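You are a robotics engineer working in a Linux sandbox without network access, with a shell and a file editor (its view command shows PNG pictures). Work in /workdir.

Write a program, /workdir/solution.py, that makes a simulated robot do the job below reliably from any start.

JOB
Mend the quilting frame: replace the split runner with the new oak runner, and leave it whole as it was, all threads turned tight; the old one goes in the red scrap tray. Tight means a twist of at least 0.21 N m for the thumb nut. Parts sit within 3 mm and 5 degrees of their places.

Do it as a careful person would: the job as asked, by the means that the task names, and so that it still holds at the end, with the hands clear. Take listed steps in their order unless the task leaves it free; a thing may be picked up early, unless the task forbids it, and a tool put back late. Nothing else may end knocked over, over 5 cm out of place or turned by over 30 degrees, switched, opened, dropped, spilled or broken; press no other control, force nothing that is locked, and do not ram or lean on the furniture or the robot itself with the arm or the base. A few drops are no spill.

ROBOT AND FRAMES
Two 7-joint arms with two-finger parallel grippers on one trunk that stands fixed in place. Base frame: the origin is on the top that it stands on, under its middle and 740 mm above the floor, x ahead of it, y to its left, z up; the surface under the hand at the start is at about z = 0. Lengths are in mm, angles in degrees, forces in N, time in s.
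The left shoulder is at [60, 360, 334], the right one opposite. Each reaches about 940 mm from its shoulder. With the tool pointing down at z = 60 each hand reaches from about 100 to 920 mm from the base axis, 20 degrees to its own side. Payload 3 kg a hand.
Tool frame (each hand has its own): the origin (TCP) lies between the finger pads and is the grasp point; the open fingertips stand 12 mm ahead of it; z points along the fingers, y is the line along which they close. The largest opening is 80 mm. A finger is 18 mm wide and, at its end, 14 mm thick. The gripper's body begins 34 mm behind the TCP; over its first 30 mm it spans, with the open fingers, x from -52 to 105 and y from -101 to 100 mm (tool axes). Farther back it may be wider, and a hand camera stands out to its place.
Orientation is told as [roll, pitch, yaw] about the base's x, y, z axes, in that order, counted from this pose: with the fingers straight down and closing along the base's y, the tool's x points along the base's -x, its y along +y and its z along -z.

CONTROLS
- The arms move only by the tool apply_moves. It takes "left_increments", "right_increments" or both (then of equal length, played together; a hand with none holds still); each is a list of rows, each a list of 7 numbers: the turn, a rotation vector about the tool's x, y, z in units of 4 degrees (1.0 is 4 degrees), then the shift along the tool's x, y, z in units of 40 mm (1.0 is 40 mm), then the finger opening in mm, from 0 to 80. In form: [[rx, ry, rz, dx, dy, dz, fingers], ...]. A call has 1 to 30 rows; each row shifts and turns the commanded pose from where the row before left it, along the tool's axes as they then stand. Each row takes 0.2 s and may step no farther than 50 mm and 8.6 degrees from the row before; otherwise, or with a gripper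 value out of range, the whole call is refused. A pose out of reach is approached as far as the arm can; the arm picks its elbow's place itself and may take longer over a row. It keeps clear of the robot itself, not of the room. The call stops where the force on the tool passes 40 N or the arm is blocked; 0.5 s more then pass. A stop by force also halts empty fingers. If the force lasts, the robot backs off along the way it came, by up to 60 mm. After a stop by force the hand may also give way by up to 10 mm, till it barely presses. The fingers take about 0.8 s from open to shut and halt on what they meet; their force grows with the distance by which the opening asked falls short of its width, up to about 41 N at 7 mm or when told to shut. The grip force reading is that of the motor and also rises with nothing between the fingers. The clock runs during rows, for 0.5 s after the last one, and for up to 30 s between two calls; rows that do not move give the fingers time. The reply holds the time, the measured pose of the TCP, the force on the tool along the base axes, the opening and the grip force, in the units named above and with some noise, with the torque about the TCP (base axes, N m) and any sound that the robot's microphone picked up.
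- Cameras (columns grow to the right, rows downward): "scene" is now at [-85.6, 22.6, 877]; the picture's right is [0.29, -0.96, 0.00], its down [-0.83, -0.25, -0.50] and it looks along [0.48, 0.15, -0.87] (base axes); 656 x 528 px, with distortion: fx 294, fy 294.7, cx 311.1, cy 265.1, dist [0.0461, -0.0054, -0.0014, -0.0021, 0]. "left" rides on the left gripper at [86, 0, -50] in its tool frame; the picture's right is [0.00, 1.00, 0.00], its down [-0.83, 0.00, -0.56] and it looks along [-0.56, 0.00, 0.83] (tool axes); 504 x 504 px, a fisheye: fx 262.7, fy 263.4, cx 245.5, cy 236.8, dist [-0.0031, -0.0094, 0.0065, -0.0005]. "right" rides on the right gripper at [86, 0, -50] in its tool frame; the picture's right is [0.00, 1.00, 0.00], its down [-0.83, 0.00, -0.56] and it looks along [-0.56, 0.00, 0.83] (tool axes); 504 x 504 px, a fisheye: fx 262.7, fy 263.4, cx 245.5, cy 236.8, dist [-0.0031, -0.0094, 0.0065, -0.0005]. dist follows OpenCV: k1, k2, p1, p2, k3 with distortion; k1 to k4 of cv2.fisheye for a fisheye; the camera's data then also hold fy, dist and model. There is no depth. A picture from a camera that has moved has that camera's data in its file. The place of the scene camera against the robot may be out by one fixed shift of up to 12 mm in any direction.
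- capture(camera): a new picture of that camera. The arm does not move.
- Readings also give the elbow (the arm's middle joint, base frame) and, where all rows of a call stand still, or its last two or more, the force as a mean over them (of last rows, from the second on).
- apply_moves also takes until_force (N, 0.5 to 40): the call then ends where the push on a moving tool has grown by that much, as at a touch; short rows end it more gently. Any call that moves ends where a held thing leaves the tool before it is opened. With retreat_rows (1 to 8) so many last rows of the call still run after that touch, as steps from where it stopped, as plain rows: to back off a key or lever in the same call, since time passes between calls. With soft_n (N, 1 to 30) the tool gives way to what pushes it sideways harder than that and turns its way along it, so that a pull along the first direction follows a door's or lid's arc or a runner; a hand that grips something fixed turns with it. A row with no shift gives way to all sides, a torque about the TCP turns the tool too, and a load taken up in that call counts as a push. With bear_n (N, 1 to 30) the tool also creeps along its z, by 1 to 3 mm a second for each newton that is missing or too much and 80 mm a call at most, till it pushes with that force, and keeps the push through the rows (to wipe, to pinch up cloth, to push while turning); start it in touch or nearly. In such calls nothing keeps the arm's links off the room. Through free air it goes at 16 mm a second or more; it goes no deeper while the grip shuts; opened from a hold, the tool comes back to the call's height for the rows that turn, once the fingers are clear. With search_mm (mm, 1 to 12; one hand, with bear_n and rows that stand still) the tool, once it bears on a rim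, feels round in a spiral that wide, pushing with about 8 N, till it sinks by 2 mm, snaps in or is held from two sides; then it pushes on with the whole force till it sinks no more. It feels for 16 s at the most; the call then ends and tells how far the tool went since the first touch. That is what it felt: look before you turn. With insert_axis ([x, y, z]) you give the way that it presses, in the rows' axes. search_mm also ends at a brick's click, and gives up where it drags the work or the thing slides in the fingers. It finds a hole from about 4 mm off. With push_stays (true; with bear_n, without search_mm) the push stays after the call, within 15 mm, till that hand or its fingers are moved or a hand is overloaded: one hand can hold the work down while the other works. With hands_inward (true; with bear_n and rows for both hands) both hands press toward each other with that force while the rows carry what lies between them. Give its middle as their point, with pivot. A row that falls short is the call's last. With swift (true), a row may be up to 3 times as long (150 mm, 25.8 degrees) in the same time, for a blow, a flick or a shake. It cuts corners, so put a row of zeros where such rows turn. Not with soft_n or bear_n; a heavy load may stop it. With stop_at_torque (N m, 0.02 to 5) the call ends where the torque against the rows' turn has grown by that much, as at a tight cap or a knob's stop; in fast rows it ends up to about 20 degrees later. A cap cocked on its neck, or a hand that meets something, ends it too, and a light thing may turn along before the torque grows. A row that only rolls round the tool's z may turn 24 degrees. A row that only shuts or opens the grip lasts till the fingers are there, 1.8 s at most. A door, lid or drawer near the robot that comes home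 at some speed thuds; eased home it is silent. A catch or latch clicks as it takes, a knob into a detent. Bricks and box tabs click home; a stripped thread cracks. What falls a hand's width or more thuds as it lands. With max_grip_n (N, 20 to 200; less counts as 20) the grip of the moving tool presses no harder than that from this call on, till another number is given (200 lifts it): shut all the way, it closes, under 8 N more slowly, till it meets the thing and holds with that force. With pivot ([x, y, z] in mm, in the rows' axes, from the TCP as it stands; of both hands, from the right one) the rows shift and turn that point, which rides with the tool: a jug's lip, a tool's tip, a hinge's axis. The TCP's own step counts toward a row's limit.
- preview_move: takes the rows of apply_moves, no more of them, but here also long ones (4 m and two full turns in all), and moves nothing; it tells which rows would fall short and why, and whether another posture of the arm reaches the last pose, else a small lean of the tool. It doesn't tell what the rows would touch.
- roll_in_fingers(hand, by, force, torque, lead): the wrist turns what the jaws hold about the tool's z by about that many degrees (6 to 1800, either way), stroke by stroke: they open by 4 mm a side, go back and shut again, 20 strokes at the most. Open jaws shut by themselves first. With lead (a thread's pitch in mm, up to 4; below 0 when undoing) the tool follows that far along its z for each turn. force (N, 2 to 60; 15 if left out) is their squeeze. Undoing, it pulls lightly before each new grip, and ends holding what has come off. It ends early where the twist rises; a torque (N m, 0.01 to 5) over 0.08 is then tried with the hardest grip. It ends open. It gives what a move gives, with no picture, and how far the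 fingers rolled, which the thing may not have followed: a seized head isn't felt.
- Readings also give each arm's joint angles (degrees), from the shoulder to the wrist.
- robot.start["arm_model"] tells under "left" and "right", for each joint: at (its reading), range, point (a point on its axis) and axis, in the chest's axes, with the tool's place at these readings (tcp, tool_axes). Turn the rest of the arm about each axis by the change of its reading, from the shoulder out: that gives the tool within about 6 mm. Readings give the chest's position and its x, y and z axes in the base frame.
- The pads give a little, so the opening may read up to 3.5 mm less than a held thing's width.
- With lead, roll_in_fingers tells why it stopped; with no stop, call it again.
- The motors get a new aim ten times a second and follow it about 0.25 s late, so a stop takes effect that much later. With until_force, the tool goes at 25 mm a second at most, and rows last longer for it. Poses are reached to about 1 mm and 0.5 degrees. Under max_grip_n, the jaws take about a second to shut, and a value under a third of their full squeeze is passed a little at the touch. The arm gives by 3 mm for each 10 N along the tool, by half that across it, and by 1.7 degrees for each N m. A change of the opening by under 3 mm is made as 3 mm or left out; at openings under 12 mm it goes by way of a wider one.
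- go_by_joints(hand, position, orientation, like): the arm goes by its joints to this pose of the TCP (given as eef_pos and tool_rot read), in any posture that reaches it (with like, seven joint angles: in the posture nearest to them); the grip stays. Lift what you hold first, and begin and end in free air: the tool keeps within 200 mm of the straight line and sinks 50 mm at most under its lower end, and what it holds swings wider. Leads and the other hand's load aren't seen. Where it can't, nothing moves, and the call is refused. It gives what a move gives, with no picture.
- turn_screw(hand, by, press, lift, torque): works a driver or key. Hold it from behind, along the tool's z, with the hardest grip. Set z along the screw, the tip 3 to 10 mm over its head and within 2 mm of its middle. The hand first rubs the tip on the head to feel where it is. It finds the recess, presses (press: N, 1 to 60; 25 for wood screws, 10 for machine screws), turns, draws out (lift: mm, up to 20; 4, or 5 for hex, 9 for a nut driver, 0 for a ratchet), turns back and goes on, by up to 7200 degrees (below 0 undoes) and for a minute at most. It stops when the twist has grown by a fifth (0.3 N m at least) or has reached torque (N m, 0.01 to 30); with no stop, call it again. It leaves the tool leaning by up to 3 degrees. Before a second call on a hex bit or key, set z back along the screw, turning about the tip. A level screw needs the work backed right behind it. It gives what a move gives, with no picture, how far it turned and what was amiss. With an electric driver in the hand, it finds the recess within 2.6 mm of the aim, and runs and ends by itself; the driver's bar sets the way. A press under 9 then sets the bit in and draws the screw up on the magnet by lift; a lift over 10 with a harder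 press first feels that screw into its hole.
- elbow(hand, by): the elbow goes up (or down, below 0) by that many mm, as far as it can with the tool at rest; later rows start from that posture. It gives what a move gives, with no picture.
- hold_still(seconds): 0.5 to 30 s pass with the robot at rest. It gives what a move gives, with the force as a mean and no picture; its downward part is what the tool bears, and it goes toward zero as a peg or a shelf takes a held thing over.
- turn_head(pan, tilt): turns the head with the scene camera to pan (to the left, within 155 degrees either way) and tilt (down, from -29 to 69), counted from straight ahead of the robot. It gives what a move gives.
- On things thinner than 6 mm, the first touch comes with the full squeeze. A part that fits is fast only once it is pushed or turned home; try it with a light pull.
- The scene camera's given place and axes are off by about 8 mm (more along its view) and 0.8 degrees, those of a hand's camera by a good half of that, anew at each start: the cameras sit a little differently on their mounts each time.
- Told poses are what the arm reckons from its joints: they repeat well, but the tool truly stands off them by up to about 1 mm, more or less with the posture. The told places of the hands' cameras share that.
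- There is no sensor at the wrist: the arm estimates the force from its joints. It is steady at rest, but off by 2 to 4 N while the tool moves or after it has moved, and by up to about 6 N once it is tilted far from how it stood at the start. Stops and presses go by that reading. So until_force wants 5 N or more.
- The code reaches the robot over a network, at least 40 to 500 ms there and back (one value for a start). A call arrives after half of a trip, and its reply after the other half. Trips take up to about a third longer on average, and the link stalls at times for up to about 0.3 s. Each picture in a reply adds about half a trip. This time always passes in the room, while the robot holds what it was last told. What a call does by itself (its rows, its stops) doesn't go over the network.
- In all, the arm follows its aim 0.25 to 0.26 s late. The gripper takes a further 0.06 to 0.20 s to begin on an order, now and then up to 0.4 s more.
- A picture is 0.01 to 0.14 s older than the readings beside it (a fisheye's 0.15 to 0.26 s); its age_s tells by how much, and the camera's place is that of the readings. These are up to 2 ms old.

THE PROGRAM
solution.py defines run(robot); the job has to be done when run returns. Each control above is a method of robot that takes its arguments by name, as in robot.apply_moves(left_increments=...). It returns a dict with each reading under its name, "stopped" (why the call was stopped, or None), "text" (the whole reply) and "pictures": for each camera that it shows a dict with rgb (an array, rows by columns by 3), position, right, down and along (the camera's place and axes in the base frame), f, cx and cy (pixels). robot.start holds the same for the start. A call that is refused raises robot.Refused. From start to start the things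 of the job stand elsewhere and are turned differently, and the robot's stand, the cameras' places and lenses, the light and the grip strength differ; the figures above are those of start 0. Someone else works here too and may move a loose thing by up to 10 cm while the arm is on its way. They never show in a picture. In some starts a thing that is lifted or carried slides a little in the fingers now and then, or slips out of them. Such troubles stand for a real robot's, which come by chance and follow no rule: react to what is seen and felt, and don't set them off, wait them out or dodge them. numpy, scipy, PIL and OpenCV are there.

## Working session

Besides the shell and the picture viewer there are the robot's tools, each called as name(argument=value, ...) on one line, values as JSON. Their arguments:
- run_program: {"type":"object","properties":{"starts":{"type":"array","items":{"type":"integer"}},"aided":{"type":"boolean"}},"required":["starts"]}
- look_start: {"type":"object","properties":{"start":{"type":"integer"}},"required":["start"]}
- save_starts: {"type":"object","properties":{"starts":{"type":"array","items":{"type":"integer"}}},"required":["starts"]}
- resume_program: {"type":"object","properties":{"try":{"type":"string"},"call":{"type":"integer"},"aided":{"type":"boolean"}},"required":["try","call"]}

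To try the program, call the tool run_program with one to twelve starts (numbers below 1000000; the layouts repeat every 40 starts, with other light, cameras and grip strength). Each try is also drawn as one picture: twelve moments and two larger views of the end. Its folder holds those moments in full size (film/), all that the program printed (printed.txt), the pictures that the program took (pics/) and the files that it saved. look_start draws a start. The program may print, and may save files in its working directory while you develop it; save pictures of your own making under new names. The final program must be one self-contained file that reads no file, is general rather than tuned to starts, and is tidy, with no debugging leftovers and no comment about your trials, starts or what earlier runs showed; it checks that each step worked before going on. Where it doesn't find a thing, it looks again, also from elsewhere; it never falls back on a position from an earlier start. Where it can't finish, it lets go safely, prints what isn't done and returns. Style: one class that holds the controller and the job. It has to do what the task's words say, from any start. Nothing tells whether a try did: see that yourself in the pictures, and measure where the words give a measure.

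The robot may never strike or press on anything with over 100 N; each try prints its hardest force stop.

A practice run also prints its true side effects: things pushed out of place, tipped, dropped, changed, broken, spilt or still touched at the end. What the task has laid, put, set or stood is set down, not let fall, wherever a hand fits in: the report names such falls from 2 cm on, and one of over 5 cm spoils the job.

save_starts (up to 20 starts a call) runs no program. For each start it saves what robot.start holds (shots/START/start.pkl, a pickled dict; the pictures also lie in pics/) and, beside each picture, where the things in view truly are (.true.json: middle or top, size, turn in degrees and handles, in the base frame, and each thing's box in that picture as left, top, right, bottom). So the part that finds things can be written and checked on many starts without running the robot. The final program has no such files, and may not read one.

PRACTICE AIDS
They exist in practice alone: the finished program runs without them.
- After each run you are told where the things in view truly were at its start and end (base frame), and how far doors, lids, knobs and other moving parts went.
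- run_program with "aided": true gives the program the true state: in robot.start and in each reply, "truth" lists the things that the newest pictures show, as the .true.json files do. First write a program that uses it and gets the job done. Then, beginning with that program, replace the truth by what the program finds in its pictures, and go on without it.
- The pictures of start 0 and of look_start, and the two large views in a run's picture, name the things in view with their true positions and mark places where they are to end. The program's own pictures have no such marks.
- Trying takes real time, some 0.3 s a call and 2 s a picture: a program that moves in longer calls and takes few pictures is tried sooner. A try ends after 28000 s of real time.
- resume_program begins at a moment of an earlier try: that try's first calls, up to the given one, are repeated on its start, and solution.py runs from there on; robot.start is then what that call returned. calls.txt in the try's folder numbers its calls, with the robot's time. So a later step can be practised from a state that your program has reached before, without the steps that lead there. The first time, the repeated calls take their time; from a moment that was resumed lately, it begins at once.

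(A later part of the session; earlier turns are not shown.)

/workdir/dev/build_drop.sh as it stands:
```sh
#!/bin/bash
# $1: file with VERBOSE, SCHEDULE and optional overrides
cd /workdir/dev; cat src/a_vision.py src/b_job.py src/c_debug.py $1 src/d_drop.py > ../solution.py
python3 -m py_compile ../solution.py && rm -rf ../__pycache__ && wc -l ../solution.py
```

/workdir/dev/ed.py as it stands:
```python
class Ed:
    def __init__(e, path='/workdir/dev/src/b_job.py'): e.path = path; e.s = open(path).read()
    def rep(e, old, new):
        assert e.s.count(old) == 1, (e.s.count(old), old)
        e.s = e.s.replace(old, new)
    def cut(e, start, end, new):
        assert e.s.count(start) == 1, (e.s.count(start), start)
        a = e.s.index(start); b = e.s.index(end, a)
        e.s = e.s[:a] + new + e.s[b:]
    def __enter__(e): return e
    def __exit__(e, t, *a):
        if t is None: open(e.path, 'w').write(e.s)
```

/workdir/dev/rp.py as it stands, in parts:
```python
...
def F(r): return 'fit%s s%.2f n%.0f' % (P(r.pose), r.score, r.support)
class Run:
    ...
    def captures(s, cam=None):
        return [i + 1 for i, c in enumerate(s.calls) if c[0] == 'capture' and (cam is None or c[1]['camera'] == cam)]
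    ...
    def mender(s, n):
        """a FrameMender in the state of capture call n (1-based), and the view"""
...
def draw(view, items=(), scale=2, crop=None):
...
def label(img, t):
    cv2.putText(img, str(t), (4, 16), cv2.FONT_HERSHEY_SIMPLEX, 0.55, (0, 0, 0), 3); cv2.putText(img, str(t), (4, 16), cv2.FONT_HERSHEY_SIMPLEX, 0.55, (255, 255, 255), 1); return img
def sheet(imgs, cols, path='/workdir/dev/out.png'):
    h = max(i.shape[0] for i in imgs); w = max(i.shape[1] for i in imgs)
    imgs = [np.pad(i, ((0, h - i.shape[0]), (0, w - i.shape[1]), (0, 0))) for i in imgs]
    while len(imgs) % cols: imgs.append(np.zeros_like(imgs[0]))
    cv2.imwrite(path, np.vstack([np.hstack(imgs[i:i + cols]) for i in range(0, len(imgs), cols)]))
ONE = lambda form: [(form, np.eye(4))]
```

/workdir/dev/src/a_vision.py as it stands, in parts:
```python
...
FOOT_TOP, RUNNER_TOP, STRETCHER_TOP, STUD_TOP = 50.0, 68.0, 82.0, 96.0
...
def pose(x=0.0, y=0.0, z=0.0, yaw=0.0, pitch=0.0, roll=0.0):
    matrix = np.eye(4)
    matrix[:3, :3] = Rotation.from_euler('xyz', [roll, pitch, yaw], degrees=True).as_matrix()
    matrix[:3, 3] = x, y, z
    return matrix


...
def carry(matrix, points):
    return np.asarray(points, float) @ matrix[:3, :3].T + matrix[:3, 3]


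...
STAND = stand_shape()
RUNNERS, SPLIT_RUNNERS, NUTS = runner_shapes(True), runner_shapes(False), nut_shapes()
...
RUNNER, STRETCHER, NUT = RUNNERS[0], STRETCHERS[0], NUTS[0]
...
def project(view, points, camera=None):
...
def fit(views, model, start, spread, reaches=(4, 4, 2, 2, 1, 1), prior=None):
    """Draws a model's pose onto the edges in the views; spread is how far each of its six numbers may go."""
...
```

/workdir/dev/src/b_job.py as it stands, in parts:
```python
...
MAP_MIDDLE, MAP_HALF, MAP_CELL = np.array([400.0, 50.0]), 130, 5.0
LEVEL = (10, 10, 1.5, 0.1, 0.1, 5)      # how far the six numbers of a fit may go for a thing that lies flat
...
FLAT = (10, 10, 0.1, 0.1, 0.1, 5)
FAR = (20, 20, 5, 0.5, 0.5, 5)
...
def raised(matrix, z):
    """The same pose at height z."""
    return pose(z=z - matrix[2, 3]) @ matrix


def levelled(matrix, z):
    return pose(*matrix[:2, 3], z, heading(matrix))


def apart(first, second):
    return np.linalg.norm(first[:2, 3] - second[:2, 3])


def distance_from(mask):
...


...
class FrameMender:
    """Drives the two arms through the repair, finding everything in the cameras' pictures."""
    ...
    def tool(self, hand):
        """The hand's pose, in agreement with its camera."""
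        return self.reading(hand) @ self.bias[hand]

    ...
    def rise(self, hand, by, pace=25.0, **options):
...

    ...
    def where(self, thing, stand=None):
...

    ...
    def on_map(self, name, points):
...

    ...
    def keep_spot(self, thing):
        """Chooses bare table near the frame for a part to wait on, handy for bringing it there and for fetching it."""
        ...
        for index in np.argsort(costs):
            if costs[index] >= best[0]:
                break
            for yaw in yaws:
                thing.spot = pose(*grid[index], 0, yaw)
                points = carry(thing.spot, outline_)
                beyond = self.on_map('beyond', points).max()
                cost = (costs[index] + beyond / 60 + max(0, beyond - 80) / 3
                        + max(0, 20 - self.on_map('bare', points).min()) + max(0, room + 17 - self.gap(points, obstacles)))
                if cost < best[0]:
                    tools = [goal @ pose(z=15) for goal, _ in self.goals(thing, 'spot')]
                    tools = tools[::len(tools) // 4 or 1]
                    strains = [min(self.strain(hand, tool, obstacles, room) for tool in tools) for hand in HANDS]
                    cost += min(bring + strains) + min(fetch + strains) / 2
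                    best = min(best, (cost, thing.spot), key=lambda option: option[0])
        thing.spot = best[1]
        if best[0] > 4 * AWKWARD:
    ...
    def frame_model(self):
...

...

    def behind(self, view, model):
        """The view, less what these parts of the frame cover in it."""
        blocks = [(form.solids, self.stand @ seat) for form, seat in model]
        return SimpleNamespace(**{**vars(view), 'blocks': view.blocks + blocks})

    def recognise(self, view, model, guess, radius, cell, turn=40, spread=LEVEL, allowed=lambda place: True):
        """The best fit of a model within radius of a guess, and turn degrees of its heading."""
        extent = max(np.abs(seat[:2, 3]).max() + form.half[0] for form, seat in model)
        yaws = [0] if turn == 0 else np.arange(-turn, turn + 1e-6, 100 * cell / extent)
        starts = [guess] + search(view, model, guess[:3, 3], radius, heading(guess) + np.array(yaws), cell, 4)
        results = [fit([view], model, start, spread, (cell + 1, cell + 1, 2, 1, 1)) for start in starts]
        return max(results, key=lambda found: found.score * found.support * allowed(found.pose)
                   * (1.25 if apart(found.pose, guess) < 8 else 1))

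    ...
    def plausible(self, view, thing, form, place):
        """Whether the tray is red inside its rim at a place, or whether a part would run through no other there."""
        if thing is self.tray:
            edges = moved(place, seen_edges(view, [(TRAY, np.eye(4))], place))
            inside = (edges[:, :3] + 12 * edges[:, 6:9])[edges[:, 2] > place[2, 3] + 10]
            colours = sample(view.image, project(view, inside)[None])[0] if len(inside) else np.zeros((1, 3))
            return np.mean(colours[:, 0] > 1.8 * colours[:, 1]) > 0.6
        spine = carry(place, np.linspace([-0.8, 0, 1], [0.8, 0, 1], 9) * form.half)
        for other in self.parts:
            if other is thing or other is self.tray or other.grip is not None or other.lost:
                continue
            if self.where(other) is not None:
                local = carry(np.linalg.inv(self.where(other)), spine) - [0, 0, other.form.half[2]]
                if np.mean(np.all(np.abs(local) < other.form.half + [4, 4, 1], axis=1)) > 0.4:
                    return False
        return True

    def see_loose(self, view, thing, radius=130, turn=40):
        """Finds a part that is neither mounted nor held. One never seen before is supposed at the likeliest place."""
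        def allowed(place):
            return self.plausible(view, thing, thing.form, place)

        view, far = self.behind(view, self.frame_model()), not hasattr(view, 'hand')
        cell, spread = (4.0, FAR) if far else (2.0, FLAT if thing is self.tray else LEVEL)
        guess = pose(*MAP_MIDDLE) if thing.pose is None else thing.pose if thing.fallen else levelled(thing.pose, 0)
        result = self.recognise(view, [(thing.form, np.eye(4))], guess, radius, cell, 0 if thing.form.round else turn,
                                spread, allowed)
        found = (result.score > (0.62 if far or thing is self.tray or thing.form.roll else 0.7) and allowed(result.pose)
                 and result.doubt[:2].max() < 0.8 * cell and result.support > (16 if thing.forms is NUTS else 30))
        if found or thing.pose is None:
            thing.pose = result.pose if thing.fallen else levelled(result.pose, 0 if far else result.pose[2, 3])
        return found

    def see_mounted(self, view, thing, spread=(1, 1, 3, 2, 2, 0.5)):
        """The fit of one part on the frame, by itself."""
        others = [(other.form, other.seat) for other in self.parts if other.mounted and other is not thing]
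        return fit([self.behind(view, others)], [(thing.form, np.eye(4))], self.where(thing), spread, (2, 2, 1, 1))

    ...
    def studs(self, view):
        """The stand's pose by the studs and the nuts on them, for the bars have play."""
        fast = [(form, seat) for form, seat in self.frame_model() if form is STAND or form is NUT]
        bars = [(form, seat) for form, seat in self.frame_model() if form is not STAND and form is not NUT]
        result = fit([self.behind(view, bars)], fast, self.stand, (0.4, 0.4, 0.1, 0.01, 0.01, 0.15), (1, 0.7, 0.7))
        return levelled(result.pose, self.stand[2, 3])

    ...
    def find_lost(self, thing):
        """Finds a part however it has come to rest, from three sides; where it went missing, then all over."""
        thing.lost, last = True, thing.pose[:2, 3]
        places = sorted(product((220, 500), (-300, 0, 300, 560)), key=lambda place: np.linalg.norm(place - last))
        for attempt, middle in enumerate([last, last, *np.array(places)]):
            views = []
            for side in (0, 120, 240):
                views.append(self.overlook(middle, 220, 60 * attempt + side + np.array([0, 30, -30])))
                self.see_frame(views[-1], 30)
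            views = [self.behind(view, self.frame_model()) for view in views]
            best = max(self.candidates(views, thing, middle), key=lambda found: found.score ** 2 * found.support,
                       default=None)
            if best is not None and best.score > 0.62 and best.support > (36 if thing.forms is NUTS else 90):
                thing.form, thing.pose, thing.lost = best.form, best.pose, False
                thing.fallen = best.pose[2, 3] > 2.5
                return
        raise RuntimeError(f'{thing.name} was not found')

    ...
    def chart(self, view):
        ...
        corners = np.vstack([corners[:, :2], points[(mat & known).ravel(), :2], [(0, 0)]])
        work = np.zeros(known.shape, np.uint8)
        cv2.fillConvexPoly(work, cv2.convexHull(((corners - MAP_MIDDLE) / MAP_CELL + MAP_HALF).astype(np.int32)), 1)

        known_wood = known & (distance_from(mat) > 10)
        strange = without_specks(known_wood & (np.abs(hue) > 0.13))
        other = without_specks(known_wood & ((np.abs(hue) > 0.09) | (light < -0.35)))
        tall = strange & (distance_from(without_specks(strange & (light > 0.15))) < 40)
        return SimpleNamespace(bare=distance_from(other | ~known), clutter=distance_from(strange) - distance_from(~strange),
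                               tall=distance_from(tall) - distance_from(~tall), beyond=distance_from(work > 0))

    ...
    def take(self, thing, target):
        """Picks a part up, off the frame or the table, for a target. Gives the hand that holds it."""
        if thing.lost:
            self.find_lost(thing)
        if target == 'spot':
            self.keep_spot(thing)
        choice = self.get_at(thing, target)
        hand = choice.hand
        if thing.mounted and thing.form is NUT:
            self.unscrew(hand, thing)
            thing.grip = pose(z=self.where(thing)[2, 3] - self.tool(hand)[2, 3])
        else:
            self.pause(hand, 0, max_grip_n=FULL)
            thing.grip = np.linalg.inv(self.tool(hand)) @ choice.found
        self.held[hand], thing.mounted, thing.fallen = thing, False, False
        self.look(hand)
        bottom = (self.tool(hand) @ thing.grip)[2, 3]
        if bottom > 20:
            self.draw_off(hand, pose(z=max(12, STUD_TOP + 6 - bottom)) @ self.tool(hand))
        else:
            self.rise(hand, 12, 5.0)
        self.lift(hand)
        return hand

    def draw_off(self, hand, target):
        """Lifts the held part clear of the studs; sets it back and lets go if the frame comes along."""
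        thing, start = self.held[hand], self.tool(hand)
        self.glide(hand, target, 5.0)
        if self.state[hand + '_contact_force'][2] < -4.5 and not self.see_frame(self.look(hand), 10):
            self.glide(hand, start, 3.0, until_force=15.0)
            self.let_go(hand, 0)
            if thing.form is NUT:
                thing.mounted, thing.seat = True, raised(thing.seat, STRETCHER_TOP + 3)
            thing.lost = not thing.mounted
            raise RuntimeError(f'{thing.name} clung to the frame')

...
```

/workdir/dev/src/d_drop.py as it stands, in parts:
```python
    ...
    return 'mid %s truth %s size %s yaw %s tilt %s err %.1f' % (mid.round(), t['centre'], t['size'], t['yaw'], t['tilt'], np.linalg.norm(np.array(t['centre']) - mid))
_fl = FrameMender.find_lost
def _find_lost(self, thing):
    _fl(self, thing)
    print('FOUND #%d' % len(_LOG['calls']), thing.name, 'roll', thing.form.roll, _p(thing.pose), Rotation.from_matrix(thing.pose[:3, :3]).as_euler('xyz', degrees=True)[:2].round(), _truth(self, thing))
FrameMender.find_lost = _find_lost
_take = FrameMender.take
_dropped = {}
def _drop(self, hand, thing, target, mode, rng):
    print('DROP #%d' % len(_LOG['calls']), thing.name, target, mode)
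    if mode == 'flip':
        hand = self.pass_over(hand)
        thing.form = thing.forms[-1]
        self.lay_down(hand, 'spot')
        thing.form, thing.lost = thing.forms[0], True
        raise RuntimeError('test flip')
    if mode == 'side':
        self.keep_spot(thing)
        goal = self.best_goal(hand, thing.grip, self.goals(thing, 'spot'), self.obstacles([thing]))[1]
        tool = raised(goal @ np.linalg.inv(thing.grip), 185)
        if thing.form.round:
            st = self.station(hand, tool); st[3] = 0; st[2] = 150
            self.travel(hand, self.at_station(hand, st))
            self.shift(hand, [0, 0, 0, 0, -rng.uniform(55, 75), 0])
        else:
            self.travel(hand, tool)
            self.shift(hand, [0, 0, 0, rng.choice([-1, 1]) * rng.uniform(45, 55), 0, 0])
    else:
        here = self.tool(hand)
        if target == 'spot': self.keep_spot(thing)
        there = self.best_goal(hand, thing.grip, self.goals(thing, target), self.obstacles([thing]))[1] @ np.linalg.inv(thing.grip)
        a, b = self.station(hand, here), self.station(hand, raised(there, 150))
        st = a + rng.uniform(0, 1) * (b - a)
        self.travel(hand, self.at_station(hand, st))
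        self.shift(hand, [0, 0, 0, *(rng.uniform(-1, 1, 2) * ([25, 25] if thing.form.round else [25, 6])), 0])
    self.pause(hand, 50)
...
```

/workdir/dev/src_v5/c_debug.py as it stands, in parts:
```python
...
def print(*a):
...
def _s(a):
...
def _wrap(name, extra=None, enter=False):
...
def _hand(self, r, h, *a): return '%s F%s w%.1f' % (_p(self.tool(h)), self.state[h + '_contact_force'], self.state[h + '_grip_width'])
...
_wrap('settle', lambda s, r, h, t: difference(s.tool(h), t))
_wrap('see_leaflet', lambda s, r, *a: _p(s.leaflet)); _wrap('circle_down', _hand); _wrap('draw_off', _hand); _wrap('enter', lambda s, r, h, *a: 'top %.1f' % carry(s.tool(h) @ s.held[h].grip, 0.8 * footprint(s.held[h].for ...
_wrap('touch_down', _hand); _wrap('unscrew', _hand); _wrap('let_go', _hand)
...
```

run_program(starts=[1,2,3], aided=true)

```text
start 1: the program ran to its end; ended at 1877 s after 811 calls; force stops 0; side effects: none; picture: runs/014_start1/film.png
truly, at the start (base frame, mm): frame stand middle [331.0, -171.0, 48.0], turned -43.0 degrees; oak runner middle [384.0, -114.0, 59.0], turned -43.0 degrees; oak runner middle [594.0, 30.0, 9.0], turned 89.0 degrees; frame stretcher middle [240.0, -86.0, 75.0], turned 47.0 degrees; frame stretcher middle [423.0, -256.0, 75.0], turned 47.0 degrees; thumb nut middle [186.0, -143.0, 90.0], turned -43.0 degrees; thumb nut middle [293.0, -29.0, 90.0], turned -43.0 degrees; thumb nut middle [370.0, -314.0, 90.0], turned -43.0 degrees; thumb nut middle [476.0, -199.0, 90.0], turned -43.0 degrees; split runner middle [278.0, -228.0, 59.0], turned -43.0 degrees; scrap tray top [696.0, 17.0, 4.0], turned 7.0 degrees; red scrap tray middle [696.0, 17.0, 11.0], turned 7.0 degrees; quilting frame leaflet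 middle [659.0, 331.0, 133.0], turned -1.0 degrees; blue doll quilt middle [988.0, 148.0, 22.0], its own corners [[986.0, 60.0, 3.0], [923.0, 177.0, 3.0], [1006.0, 267.0, 9.0], [975.0, 142.0, 72.0]], 27% lying open
truly, at the end (base frame, mm): frame stand middle [371.0, -129.0, 48.0], turned -43.0 degrees; oak runner middle [424.0, -72.0, 59.0], turned -43.0 degrees; oak runner middle [133.0, 171.0, 15.0], turned -106.0 degrees; frame stretcher middle [280.0, -43.0, 75.0], turned 47.0 degrees; frame stretcher middle [462.0, -214.0, 75.0], turned 47.0 degrees; thumb nut middle [226.0, -100.0, 90.0], turned -43.0 degrees; thumb nut middle [333.0, 14.0, 90.0], turned -43.0 degrees; thumb nut middle [409.0, -271.0, 90.0], turned -43.0 degrees; thumb nut middle [515.0, -157.0, 90.0], turned -43.0 degrees; split runner middle [318.0, -186.0, 59.0], turned -43.0 degrees; scrap tray top [696.0, 17.0, 4.0], turned 7.0 degrees
Setback: test flip.
Setback: new runner slipped out of the fingers.
Setback: the fingers could not be brought round new runner.
Setback: the fingers could not be brought round new runner.
Not done: new; nut.

start 2: the program ran to its end; ended at 1950 s after 888 calls; force stops 4, the hardest at 42 N; side effects: runner new on the floor; picture: runs/014_start2/film.png
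truly, at the start (base frame, mm): frame stand middle [342.0, -70.0, 48.0], turned -10.0 degrees; oak runner middle [356.0, 7.0, 59.0], turned -10.0 degrees; oak runner middle [609.0, -9.0, 9.0], turned 89.0 degrees; frame stretcher middle [219.0, -48.0, 75.0], turned 80.0 degrees; frame stretcher middle [466.0, -92.0, 75.0], turned 80.0 degrees; thumb nut middle [206.0, -125.0, 90.0], turned -10.0 degrees; thumb nut middle [233.0, 29.0, 90.0], turned -10.0 degrees; thumb nut middle [452.0, -168.0, 90.0], turned -10.0 degrees; thumb nut middle [479.0, -15.0, 90.0], turned -10.0 degrees; split runner middle [329.0, -147.0, 59.0], turned -10.0 degrees; scrap tray top [715.0, 16.0, 4.0], turned 6.0 degrees; quilting frame leaflet middle [651.0, 327.0, 133.0], turned 4.0 degrees; red scrap tray middle [715.0, 16.0, 11.0], turned 6.0 degrees
truly, at the end (base frame, mm): frame stand middle [282.0, -281.0, 50.0], turned 134.0 degrees; oak runner middle [338.0, -227.0, 39.0], turned 134.0 degrees; oak runner middle [399.0, -763.0, -731.0], turned 82.0 degrees; frame stretcher middle [369.0, -372.0, 23.0], turned 44.0 degrees; frame stretcher middle [195.0, -191.0, 23.0], turned 44.0 degrees; split runner middle [225.0, -336.0, 39.0], turned 134.0 degrees; scrap tray top [715.0, 16.0, 4.0], turned 6.0 degrees
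Setback: test flip.
Setback: new runner slipped out of the fingers.
Setback: new runner slipped out of the fingers.
Setback: the fingers could not be brought round new runner.
Setback: the fingers could not be brought round new runner.
Not done: new; nut.

start 3: the program ran to its end; ended at 3234 s after 1252 calls; force stops 0; side effects: none; picture: runs/014_start3/film.png
truly, at the start (base frame, mm): frame stand middle [286.0, 25.0, 48.0], turned 39.0 degrees; oak runner middle [237.0, 86.0, 59.0], turned 39.0 degrees; oak runner middle [609.0, 12.0, 9.0], turned 84.0 degrees; frame stretcher middle [189.0, -54.0, 75.0], turned 129.0 degrees; frame stretcher middle [383.0, 104.0, 75.0], turned 129.0 degrees; thumb nut middle [238.0, -114.0, 90.0], turned 39.0 degrees; thumb nut middle [140.0, 7.0, 90.0], turned 39.0 degrees; thumb nut middle [432.0, 43.0, 90.0], turned 39.0 degrees; thumb nut middle [334.0, 164.0, 90.0], turned 39.0 degrees; split runner middle [335.0, -35.0, 59.0], turned 39.0 degrees; scrap tray top [718.0, 32.0, 4.0], turned 1.0 degrees; quilting frame leaflet middle [692.0, 322.0, 133.0], turned -1.0 degrees; red scrap tray middle [718.0, 32.0, 11.0], turned 1.0 degrees
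truly, at the end (base frame, mm): frame stand middle [308.0, 43.0, 48.0], turned 39.0 degrees; oak runner middle [259.0, 104.0, 59.0], turned 39.0 degrees; oak runner middle [450.0, -337.0, 9.0], turned -6.0 degrees; frame stretcher middle [212.0, -36.0, 75.0], turned 129.0 degrees; frame stretcher middle [405.0, 122.0, 75.0], turned 129.0 degrees; thumb nut middle [261.0, -96.0, 90.0], turned 39.0 degrees; thumb nut middle [162.0, 24.0, 90.0], turned 39.0 degrees; thumb nut middle [455.0, 62.0, 90.0], turned 39.0 degrees; thumb nut middle [379.0, -300.0, 14.0], turned 80.0 degrees; split runner middle [358.0, -17.0, 59.0], turned 39.0 degrees; scrap tray top [718.0, 32.0, 4.0], turned 1.0 degrees
Setback: test flip.
Setback: new runner slipped out of the fingers.
Setback: test flip.
Setback: thumb nut 1 slipped out of the fingers.
Setback: the fingers could not be brought round thumb nut 1.
Setback: the fingers could not be brought round thumb nut 1.
Not done: nut.
```

```bash
cd /workdir/runs; grep -av "by_joints\|recognise\|see_frame\|follow" 014_start2/trace.txt | awk '/DROP/{f=1} f' | cut -c1-190 | head -90
```

```text
DROP #35 new runner spot flip
   61.7 #35   >pass_over right
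   61.7 #35    >calibrate left
   88.2 #51    calibrate -> True 
  107.9 #61    settle left (389.7 49.2 398.7 y-0.1) -> None [ 0.15  0.16  0.1  -0.04  0.19  0.13]
  118.0 #66   pass_over -> left 
  118.0 #66   >lay_down left spot
  118.0 #66    keep_spot new runner -> None (262.1 -270.2 0.0 y-10.0)
  141.1 #73    touch_down left 12.35 -> 17.55 (261.7 -269.7 17.6 y170.0) F[0.2, -0.4, 1.3] w29.6
  142.8 #74    let_go left 0.00 -> None (262.0 -268.6 16.4 y170.0) F[0.7, -0.6, 0.2] w36.6
  144.8 #77    see_loose view new runner 40 -> True 
  144.8 #77   lay_down -> None 
Setback: test flip.
  144.8 #77  >transfer new runner spot
  144.8 #77   >take new runner spot
  144.8 #77    >find_lost new runner
  164.7 #87    find_lost -> None 
FOUND #87 new runner roll 180 (261.3 -269.2 -1.7 y170.0) [-1. -0.] mid [ 261. -269.    7.] truth [262.0, -269.0, 9.0] size [300.0, 30.0, 18.0] yaw 170.0 tilt 180 err 1.9
  164.7 #87    keep_spot new runner -> None (702.1 -310.0 0.0 y12.5)
  198.5 #91    see_loose view new runner -> True 
  201.8 #95    see_loose view new runner -> True 
  204.6 #97    settle left (261.3 -269.9 34.4 y169.9) -> None [ 0.24  0.01 -0.65 -0.07 -0.14 -0.13]
  207.2 #98    touch_down left 18.40 8.00 -> 17.55 (261.8 -269.7 17.6 y170.1) F[1.0, -0.8, 1.6] w43.6
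  211.7 #103   !! apply_moves stopped in row 1 (left hand): the held thing left the tool; the commanded pose is now the measured one []
  212.8 #104   let_go left 0 -> None (261.3 -269.6 35.2 y170.0) F[-0.2, 0.0, 1.0] w37.0
Setback: new runner slipped out of the fingers.
  212.8 #104 >transfer new runner spot
  212.8 #104  >take new runner spot
  212.8 #104   >find_lost new runner
  232.7 #114   find_lost -> None 
FOUND #114 new runner roll 180 (261.1 -269.5 -1.0 y170.3) [-1. -0.] mid [ 261. -270.    8.] truth [261.0, -269.0, 9.0] size [300.0, 30.0, 18.0] yaw 170.0 tilt 180 err 1.2
  232.7 #114   keep_spot new runner -> None (702.0 -310.4 0.0 y12.5)
  266.3 #118   see_loose view new runner -> True 
  269.6 #122   see_loose view new runner -> True 
  281.7 #136   settle left (261.0 -269.8 34.4 y170.3) -> None [ 0.05  0.28 -0.2  -0.03  0.04 -0.04]
  284.1 #137   touch_down left 18.42 8.00 -> 18.22 (261.1 -269.3 18.2 y170.4) F[-0.8, -0.7, 0.4] w44.0
  289.2 #142  take -> left 
  289.2 #142  >set_upright left
  289.2 #142   >pass_over left
  302.5 #148    settle right (414.8 -49.4 399.1 y-0.1) -> None [ 0.17 -0.03  0.09  0.11 -0.03 -0.1 ]
  312.9 #153   pass_over -> right 
  312.9 #153   >lay_down right spot
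  312.9 #153    keep_spot new runner -> None (702.0 -310.4 0.0 y12.5)
  333.6 #160    touch_down right 12.80 -> 18.32 (736.7 -303.1 18.3 y-167.3) F[-0.6, -0.1, -1.0] w29.5
  335.0 #161    let_go right 0.00 -> None (735.8 -303.1 18.1 y-167.3) F[0.1, -0.2, -1.2] w37.5
  337.0 #164    see_loose view new runner 40 -> True 
  337.0 #164   lay_down -> None 
  337.0 #164  set_upright -> None 
  337.0 #164  >take new runner spot
  337.0 #164   keep_spot new runner -> None (702.0 -310.4 0.0 y12.5)
  343.7 #169   see_loose view new runner -> True 
  347.0 #173   see_loose view new runner -> True 
  355.2 #182   settle right (702.2 -310.4 35.1 y-167.4) -> None [ 0.19  0.03 -0.48 -0.24 -0.22 -0.05]
  357.8 #183   touch_down right 19.10 8.00 -> 19.08 (702.0 -310.6 19.1 y-167.3) F[-0.4, 0.5, 0.2] w44.5
  362.6 #188  take -> right 
DROP #188 new runner spot side
  362.6 #188  keep_spot new runner -> None (702.0 -310.4 0.0 y12.5)
  369.4 #191   !! apply_moves None ['heard: thud']
  370.4 #192   !! apply_moves None ['heard: thud']
  370.4 #192  let_go right 0 -> None (701.5 -309.4 186.0 y-167.7) F[-1.6, -0.6, 2.1] w37.5
Setback: new runner slipped out of the fingers.
  370.4 #192 >transfer new runner spot
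  370.4 #192  >take new runner spot
  370.4 #192   >find_lost new runner
  506.3 #228   find_lost -> None 
FOUND #228 new runner roll 180 (337.5 -69.2 11.6 y170.3) [3. 0.] mid [338. -69.  21.] truth [356.0, 7.0, 59.0] size [300.0, 30.0, 18.0] yaw -10.0 tilt 0 err 87.0
  506.3 #228   keep_spot new runner -> None (702.4 -309.6 0.0 y12.5)
  532.1 #232   see_loose view new runner -> False 
  532.1 #232   >find_lost new runner
  544.7 #241   find_lost -> None 
FOUND #241 new runner roll 180 (345.2 -71.2 10.8 y170.0) [ 3. -0.] mid [345. -71.  20.] truth [356.0, 7.0, 59.0] size [300.0, 30.0, 18.0] yaw -10.0 tilt 0 err 87.7
  568.4 #245   see_loose view new runner -> False 
  568.4 #245   >find_lost new runner
  584.4 #254   find_lost -> None 
FOUND #254 new runner roll 180 (302.9 -63.7 10.8 y170.0) [ 3. -0.] mid [303. -63.  20.] truth [356.0, 7.0, 59.0] size [300.0, 30.0, 18.0] yaw -10.0 tilt 0 err 96.3
  607.5 #258   see_loose view new runner -> False 
  607.5 #258   >find_lost new runner
  623.5 #267   find_lost -> None 
FOUND #267 new runner roll 180 (323.1 -67.5 9.8 y170.1) [ 4. -1.] mid [323. -67.  19.] truth [356.0, 7.0, 59.0] size [300.0, 30.0, 18.0] yaw -10.0 tilt 0 err 90.3
  652.0 #271   see_loose view new runner -> False 
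  652.0 #271   >find_lost new runner
  668.4 #280   find_lost -> None 
FOUND #280 new runner roll 180 (357.1 -73.4 9.5 y170.0) [ 4. -0.] mid [357. -73.  18.] truth [356.0, 7.0, 59.0] size [300.0, 30.0, 18.0] yaw -10.0 tilt 0 err 89.6
  698.8 #284   see_loose view new runner -> False 
  698.8 #284   >find_lost new runner
  714.4 #293   find_lost -> None 
FOUND #293 new runner roll 180 (324.5 -67.3 10.5 y170.0) [ 3. -0.] mid [325. -67.  19.] truth [356.0, 7.0, 59.0] size [300.0, 30.0, 18.0] yaw -10.0 tilt 0 err 89.5
  742.1 #297   see_loose view new runner -> False 
  742.1 #297   >find_lost new runner
  758.3 #306   find_lost -> None 
```

View /workdir/runs/014_start2/film.png

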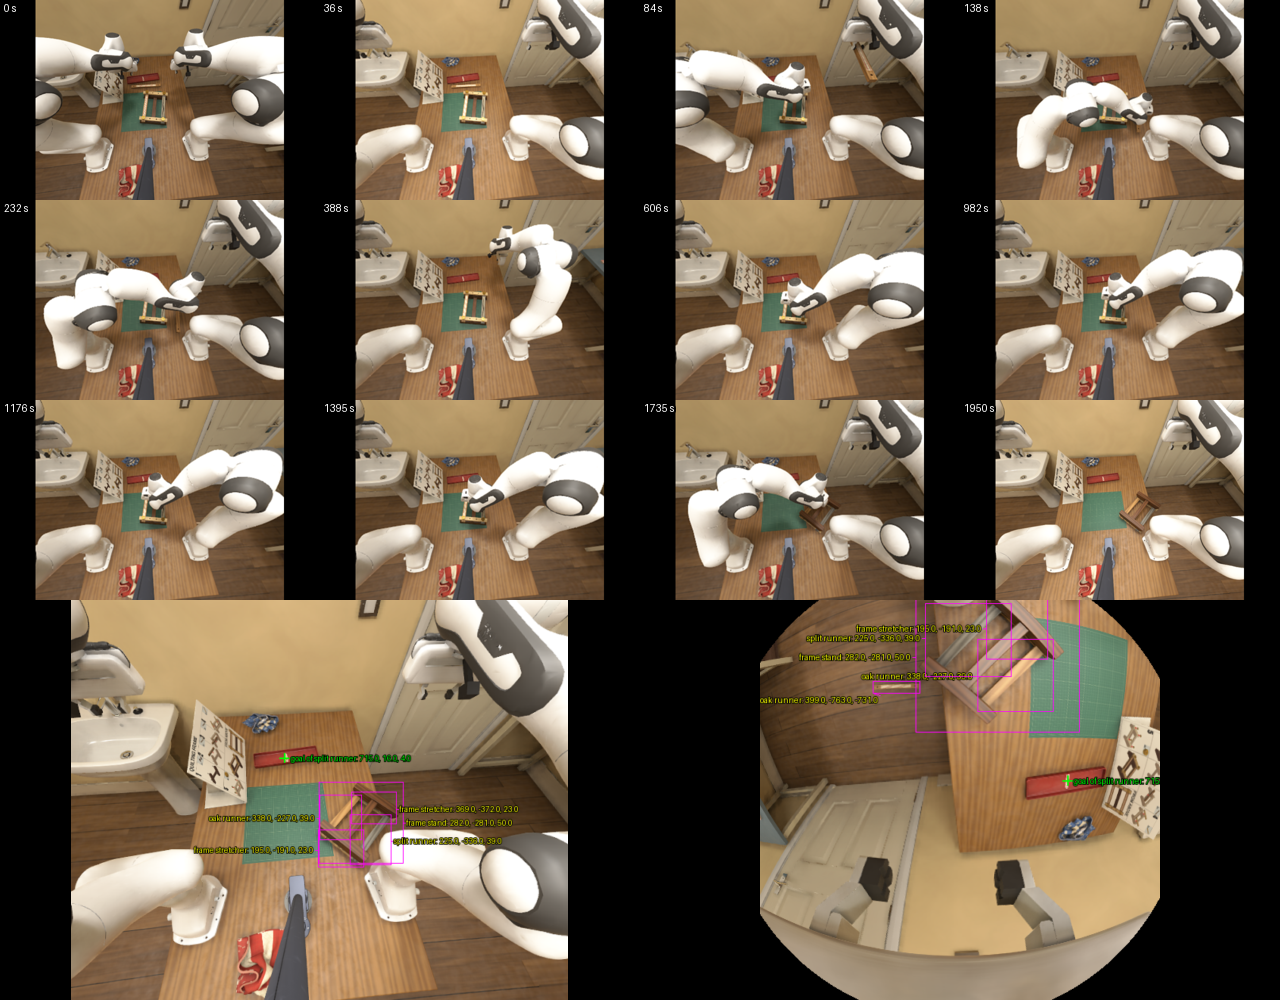

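```bash
cd /workdir/runs; for s in 1 3; do grep -a "FOUND\|DROP\|Setback\|set_upright" 014_start$s/trace.txt | cut -c1-190 | head -14; done; grep -av "by_joints\|see_frame\|follow" 014_start1/trace.txt | awk '/FOUND.*roll 90/{f=1} f' | cut -c1-170 | head -14;  grep -av "by_joints\|see_frame\|follow" 014_start3/trace.txt | awk '/FOUND.*nut.*roll 90/{f=1} f' | cut -c1-170 | head -14
```

```text
DROP #74 new runner spot flip
Setback: test flip.
FOUND #133 new runner roll 180 (170.3 70.8 -0.0 y69.4) [-0.  0.] no truth
  269.4 #160  >set_upright right
  327.4 #194  set_upright -> None 
DROP #221 new runner spot side
Setback: new runner slipped out of the fingers.
FOUND #234 new runner roll 90 (132.1 171.4 -0.7 y-105.5) [-0. -0.] mid [132. 171.  14.] truth [133.0, 171.0, 15.0] size [300.0, 30.0, 18.0] yaw -106.0 tilt 90 err 1.2
FOUND #252 new runner roll 90 (132.1 171.3 -0.7 y-105.5) [-0. -0.] mid [132. 171.  14.] truth [133.0, 171.0, 15.0] size [300.0, 30.0, 18.0] yaw -106.0 tilt 90 err 1.1
FOUND #270 new runner roll 90 (132.2 171.5 -0.4 y-105.5) [-0. -0.] mid [132. 172.  15.] truth [133.0, 171.0, 15.0] size [300.0, 30.0, 18.0] yaw -106.0 tilt 90 err 1.0
FOUND #288 new runner roll 90 (132.1 171.4 -1.2 y-105.5) [-0. -0.] mid [132. 171.  14.] truth [133.0, 171.0, 15.0] size [300.0, 30.0, 18.0] yaw -106.0 tilt 90 err 1.5
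FOUND #306 new runner roll 90 (132.3 171.2 -0.8 y-105.6) [-0. -0.] mid [132. 171.  14.] truth [133.0, 171.0, 15.0] size [300.0, 30.0, 18.0] yaw -106.0 tilt 90 err 1.0
Setback: the fingers could not be brought round new runner.
FOUND #324 new runner roll 90 (132.1 171.3 -0.9 y-105.5) [-0. -0.] mid [132. 171.  14.] truth [133.0, 171.0, 15.0] size [300.0, 30.0, 18.0] yaw -106.0 tilt 90 err 1.3
DROP #66 new runner spot flip
Setback: test flip.
FOUND #118 new runner roll 180 (269.7 -219.1 -0.7 y128.9) [-1. -0.] mid [ 270. -219.    8.] truth [270.0, -219.0, 9.0] size [300.0, 30.0, 18.0] yaw -51.0 tilt 180 err 0.7
  265.8 #146  >set_upright left
  317.3 #175  set_upright -> None 
DROP #204 new runner spot side
Setback: new runner slipped out of the fingers.
FOUND #217 new runner roll 0 (450.4 -311.6 -0.5 y169.2) [-1. -0.] mid [ 450. -312.    9.] truth [452.0, -311.0, 9.0] size [300.0, 30.0, 18.0] yaw -11.0 tilt 0 err 1.8
DROP #279 thumb nut 1 spot flip
Setback: test flip.
FOUND #316 thumb nut 1 roll 180 (525.5 -118.0 -0.9 y-2.5) [ 1. -0.] no truth
  626.7 #331  >set_upright right
  682.1 #365  set_upright -> None 
Setback: thumb nut 1 slipped out of the fingers.
FOUND #234 new runner roll 90 (132.1 171.4 -0.7 y-105.5) [-0. -0.] mid [132. 171.  14.] truth [133.0, 171.0, 15.0] size [300.0, 30.0, 18.0] yaw -106.0 tilt 90 err 1.2
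  385.6 #234   keep_spot new runner -> None (170.9 131.1 0.0 y69.4)
  421.9 #238    recognise view (132.1 171.4 0.0 y-105.5) 130 2.00 40 [10,10,1.50,0.10] f -> fit(132.5 171.6 -0.4 y-105.6) s0.90 n117 d0.41 
  421.9 #238   see_loose view new runner -> True 
  425.3 #242    recognise view (132.5 171.6 0.0 y-105.6) 130 2.00 40 [10,10,1.50,0.10] f -> fit(132.8 172.6 -0.2 y-105.6) s0.89 n108 d2.72 
  425.3 #242   see_loose view new runner -> False 
  425.3 #242   >find_lost new runner
  434.1 #249     recognise view (370.7 -128.9 0.0 y-43.1) 30 2.50 -> fit(370.7 -128.9 0.0 y-43.1) s0.00 n0 d10.00 
  439.9 #252   find_lost -> None 
FOUND #252 new runner roll 90 (132.1 171.3 -0.7 y-105.5) [-0. -0.] mid [132. 171.  14.] truth [133.0, 171.0, 15.0] size [300.0, 30.0, 18.0] yaw -106.0 tilt 90 err 1.1
  464.0 #256    recognise view (132.1 171.3 0.0 y-105.5) 130 2.00 40 [10,10,1.50,0.10] f -> fit(132.5 171.6 -0.3 y-105.6) s0.91 n118 d0.42 
  464.0 #256   see_loose view new runner -> True 
  467.5 #260    recognise view (132.5 171.6 0.0 y-105.6) 130 2.00 40 [10,10,1.50,0.10] f -> fit(132.8 172.7 -0.6 y-105.6) s0.88 n107 d3.20 
  467.5 #260   see_loose view new runner -> False 
FOUND #419 thumb nut 1 roll 90 (376.6 -301.7 0.4 y-98.2) [-1. -1.] mid [ 377. -302.   14.] truth [379.0, -300.0, 14.0] size [28.0, 28.0, 16.0] yaw 80.0 tilt 90 err 2.8
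  824.0 #419   keep_spot thumb nut 1 -> None (666.5 -297.8 0.0 y62.0)
  847.0 #423    recognise view (376.6 -301.7 0.0 y-98.2) 130 2.00 40 [10,10,1.50,0.10] f -> fit(376.5 -304.1 -0.3 y-100.4) s0.52 n38 d0.72 
  847.0 #423   see_loose view thumb nut 1 -> False 
  847.0 #423   >find_lost thumb nut 1
  863.4 #432     recognise view (307.6 42.2 0.0 y39.3) 30 2.50 -> fit(298.3 21.1 -0.0 y58.1) s0.21 n3 d6.48 
  863.4 #432   find_lost -> None 
FOUND #432 thumb nut 1 roll 90 (377.4 -301.6 -0.1 y-99.8) [ 1. -2.] mid [ 377. -301.   14.] truth [379.0, -300.0, 14.0] size [28.0, 28.0, 16.0] yaw 80.0 tilt 90 err 2.2
  885.9 #436    recognise view (377.4 -301.6 0.0 y-99.8) 130 2.00 40 [10,10,1.50,0.10] f -> fit(377.4 -301.0 -0.2 y-99.8) s0.55 n31 d0.77 
  885.9 #436   see_loose view thumb nut 1 -> False 
  885.9 #436   >find_lost thumb nut 1
  902.4 #445     recognise view (307.7 41.9 0.0 y39.3) 30 2.50 -> fit(297.9 21.4 -0.0 y58.1) s0.20 n3 d6.17 
  902.4 #445   find_lost -> None 
FOUND #445 thumb nut 1 roll 90 (377.3 -301.7 -0.1 y-99.8) [ 1. -2.] mid [ 377. -301.   14.] truth [379.0, -300.0, 14.0] size [28.0, 28.0, 16.0] yaw 80.0 tilt 90 err 2.3
```

```bash
cd /workdir/dev; python3 - <<'E'
from rp import *
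R=Run('014_start3')
caps=[n for n in R.captures() if 410<n<440]; print(caps)
T=pose(379,-300,0,-100)
ims=[]
for n in caps[:8]:
    m,v=R.mender(n); f=fit([v],ONE(NUTS[1]),T,LEVEL,(3,2,1,1))
    u,w=project(v,carry(T,[[0,0,14]]))[0].astype(int)
    ims.append(label(draw(v,[(ONE(NUTS[1]),f.pose)],scale=6,crop=(u-30,w-30,u+30,w+30)),'%d %s'%(n,F(f))))
sheet(ims,4)
E
```

```text
[413, 416, 419, 423, 426, 429, 432, 436, 439]
```

View /workdir/dev/out.png

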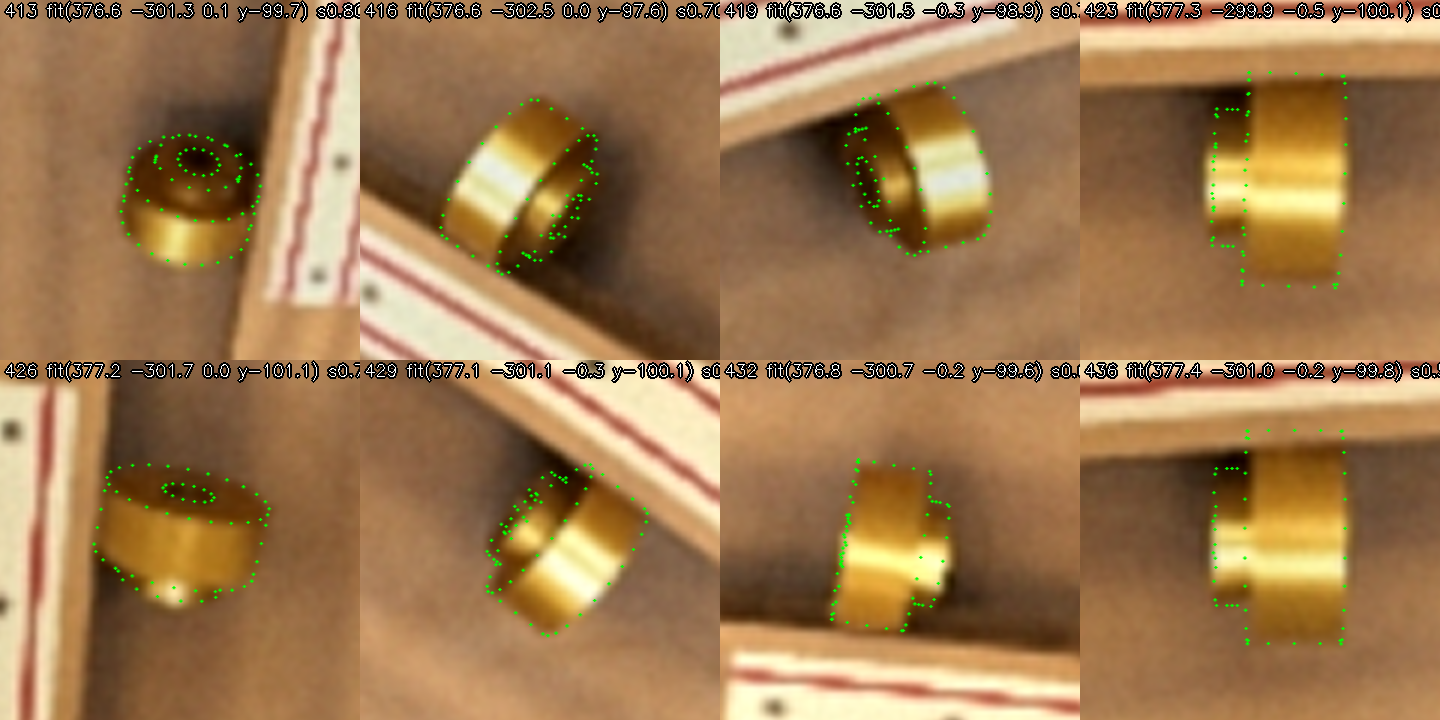

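```bash
cd /workdir/runs; grep -ah "draw_off" 013*/trace.txt | sed 's/.*F\[\(.*\)\].*/\1/' | awk -F, '{print int($3)}' | sort -n | uniq -c | tr '\n' ';'; echo; grep -a -B3 -A8 "take -> " 014_start2/trace.txt | tail -22 | cut -c1-170; cd /workdir/dev; python3 - <<'E'
from ed import *
with Ed() as e:
    e.cut("    def behind(self, view, model):","    def recognise(",'''    def behind(self, view, placed):
        """The view, less what these shapes, each with its pose, cover in it."""
        return SimpleNamespace(**{**vars(view), 'blocks': view.blocks + [(form.solids, at) for form, at in placed]})

    def surroundings(self, thing):
        """The shapes and poses of the stand and of the other parts whose places are known."""
        others = [other for other in self.parts if other is not thing and other is not self.tray
                  and other.grip is None and not other.lost and self.where(other) is not None]
        return [(STAND, self.stand)] + [(other.form, self.where(other)) for other in others]

''')
    e.cut("        spine = carry(place, np.linspace(","    def see_loose(",'''        spine = carry(place, np.linspace([-0.8, 0, 1], [0.8, 0, 1], 9) * form.half)
        return all(np.all(np.abs(carry(np.linalg.inv(at), spine) - body.middle) < body.half + [4, 4, 1], 1).mean() < 0.4
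                   for other, at in self.surroundings(thing) for body in other.solids)

''')
    e.cut("        view, far = self.behind(view, self.frame_model()), not","        if found or thing.pose is None:",'''        view, far = self.behind(view, self.surroundings(thing)), not hasattr(view, 'hand')
        cell, spread = (4.0, FAR) if far else (2.0, FLAT if thing is self.tray else LEVEL)
        guess = pose(*MAP_MIDDLE) if thing.pose is None else thing.pose if thing.fallen else levelled(thing.pose, 0)
        result = self.recognise(view, [(thing.form, np.eye(4))], guess, radius, cell, 0 if thing.form.round else turn,
                                spread, allowed)
        if (thing.fallen or thing.form.roll) and apart(result.pose, guess) < 8:
            found = result.score > 0.45 and result.doubt[1] < 1
        else:
            found = result.score > (0.62 if far or thing is self.tray else 0.7) and result.doubt[:2].max() < 0.8 * cell
        found = found and result.support > (16 if thing.forms is NUTS else 30) and allowed(result.pose)
''')
    e.rep("""        others = [(other.form, other.seat) for other in self.parts if other.mounted and other is not thing]
""","""        others = [(other.form, self.where(other)) for other in self.parts if other.mounted and other is not thing]
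""")
    e.rep("bars = [(form, seat) for form, seat in self.frame_model() if form is not STAND and form is not NUT]",
          "bars = [(bar.form, self.where(bar)) for bar in self.parts if bar.mounted and bar.form is not NUT]")
    e.rep("views = [self.behind(view, self.frame_model()) for view in views]","views = [self.behind(view, self.surroundings(thing)) for view in views]")
    e.rep("""            if best is not None and best.score > 0.62 and best.support > (36 if thing.forms is NUTS else 90):
""","""            score, support = (0.72, 100) if thing.form.half[0] > 50 and thing is not self.tray else (0.6, 36)
            if best is not None and best.score > score and best.support > support:
""")
    e.rep("""        if bottom > 20:
            self.draw_off(hand, pose(z=max(12, STUD_TOP + 6 - bottom)) @ self.tool(hand))
        else:
            self.rise(hand, 12, 5.0)
""","""        height, load = (max(12, STUD_TOP + 6 - bottom), 4.5) if bottom > 20 else (12, 8.0)
        self.draw_off(hand, pose(z=height) @ self.tool(hand), load)
""")
    e.rep('''    def draw_off(self, hand, target):
        """Lifts the held part clear of the studs; sets it back and lets go if the frame comes along."""''','''    def draw_off(self, hand, target, load=4.5):
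        """Lifts the held part clear; sets it back and lets go if it is heavier than load and the frame came along."""''')
    e.rep("['+_contact_force'][2] < -4.5" if False else "[2] < -4.5 and not self.see_frame","[2] < -load and not self.see_frame")
    e.rep("""            if thing.form is NUT:
                thing.mounted, thing.seat = True""","""            if thing.form is NUT and apart(thing.pose, self.stand @ thing.seat) < 5:
                thing.mounted, thing.seat = True""")
    # keep away from edges
    e.rep("""                        + max(0, 20 - self.on_map('bare', points).min())""","""                        + max(0, 90 - self.on_map('inland', points).min()) / 30
                        + max(0, 20 - self.on_map('bare', points).min())""")
    e.rep("return SimpleNamespace(bare=distance_from(other | ~known), clutter=","return SimpleNamespace(bare=distance_from(other | ~known), inland=distance_from(other),\n                               clutter=")
with Ed('/workdir/dev/src/d_drop.py') as e:
    e.rep("_fl = FrameMender.find_lost\n","""_fl = FrameMender.find_lost
_oc2 = FrameMender.candidates
def _cand(self, views, thing, middle):
    c = sorted(_oc2(self, views, thing, middle), key=lambda f: -f.score ** 2 * f.support)
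    if c:
        rest = [f for f in c if f.form is not c[0].form or apart(f.pose, c[0].pose) > 0.3 * c[0].form.half[0] + 10]
        print('CAND', ['r%d %s' % (f.form.roll, _s(f)) for f in c[:1] + rest[:1]])
    return c
FrameMender.candidates = _cand
""")
with Ed('/workdir/dev/src/c_debug.py') as e:
    e.rep("_wrap('draw_off', _hand)","_wrap('draw_off', lambda s, r, h, *a: _hand(s, r, h))")
E
sed -n '/def chart/,/# ---/p' src/b_job.py | tail -12
```

```text
      1 -4;      3 -3;     17 -2;     18 -1;     28 0;      8 1;      2 2;
  362.6 #188  take -> right 
DROP #188 new runner spot side
  362.6 #188  keep_spot new runner -> None (702.0 -310.4 0.0 y12.5)
  369.4 #191   !! apply_moves None ['heard: thud']
  370.4 #192   !! apply_moves None ['heard: thud']
  370.4 #192  let_go right 0 -> None (701.5 -309.4 186.0 y-167.7) F[-1.6, -0.6, 2.1] w37.5
Setback: new runner slipped out of the fingers.
  370.4 #192 >transfer new runner spot
  370.4 #192  >take new runner spot
--
 1632.0 #602   settle right (369.2 -75.6 48.2 y169.9) -> None [-0.17  0.08 -0.06 -0.01 -0.33 -0.1 ]
 1634.4 #603   touch_down right 32.16 8.00 -> 33.21 (369.1 -75.8 33.2 y170.1) F[-0.6, -1.0, 0.8] w44.5
 1636.4 #606   follow view new runner -> None [  0.16   0.51 -19.7    0.03  -0.37  -0.09] looks [  0.16   0.55 -19.31   0.03  -0.66  -0.07]
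 1639.4 #608  take -> right 
 1639.4 #608  >set_upright right
 1639.4 #608   >pass_over right
 1643.2 #609    by_joints right (388.7 -388.7 560.0 y-5.0) -> True [ -5. -37.   0. 119.   0.  99.  -0.]
 1647.3 #611    by_joints right (450.0 0.0 400.0 y0.0) -> True [ 16. -11.   9. 143. 108.  73. -45.]
 1650.3 #612    by_joints left (485.0 110.7 400.5 y0.0) -> True [  8. -10.  -1. 143.  94.  85. -43.]
 1662.4 #626    settle left (484.1 50.4 399.9 y-0.2) -> None [-0.21 -0.2   0.07 -0.39  0.02  0.02]
 1672.6 #631   pass_over -> left 
 1672.6 #631   >lay_down left spot
        work = np.zeros(known.shape, np.uint8)
        cv2.fillConvexPoly(work, cv2.convexHull(((corners - MAP_MIDDLE) / MAP_CELL + MAP_HALF).astype(np.int32)), 1)

        known_wood = known & (distance_from(mat) > 10)
        strange = without_specks(known_wood & (np.abs(hue) > 0.13))
        other = without_specks(known_wood & ((np.abs(hue) > 0.09) | (light < -0.35)))
        tall = strange & (distance_from(without_specks(strange & (light > 0.15))) < 40)
        return SimpleNamespace(bare=distance_from(other | ~known), inland=distance_from(other),
                               clutter=distance_from(strange) - distance_from(~strange),
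                               tall=distance_from(tall) - distance_from(~tall), beyond=distance_from(work > 0))

    # ------------------------------------------------------------ taking and laying down
```

```bash
cd /workdir/dev; cat > s_job.py <<'E'
VERBOSE = False
def SCHEDULE(thing, target, rng):
    if thing.name == 'new runner': return ['plain'] if rng.random() < .6 else ['side', 'plain']
    if thing.forms is NUTS: return [rng.choice(['plain', 'plain', 'side'])] if rng.random() < 0.3 else []
    return ['plain'] if rng.random() < 0.35 else []
_os = FrameMender.steps
FrameMender.steps = lambda self: [s for s in _os(self) if not s[0].startswith('tighten')]
_oa = FrameMender.attempt
FrameMender.attempt = lambda self, m, *a, times=5: _oa(self, m, *a, times=times)
E
python3 - <<'E'
from ed import *
with Ed('/workdir/dev/src/d_drop.py') as e:
    e.rep("    if mode == 'side':\n        self.keep_spot(thing)\n","    if mode == 'side':\n        self.keep_spot(thing)\n        if self.on_map('inland', thing.spot[None, :3, 3])[0] < 130: mode = 'plain'\n    if mode == 'side':\n")
    e.rep("[25, 25] if thing.form.round else [25, 6]","[20, 20] if thing.form.round else [20, 5]")
    e.rep("raised(goal @ np.linalg.inv(thing.grip), 185)","raised(goal @ np.linalg.inv(thing.grip), 175)")
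E
./build_drop.sh s_job.py
```

```text
1784 ../solution.py
```

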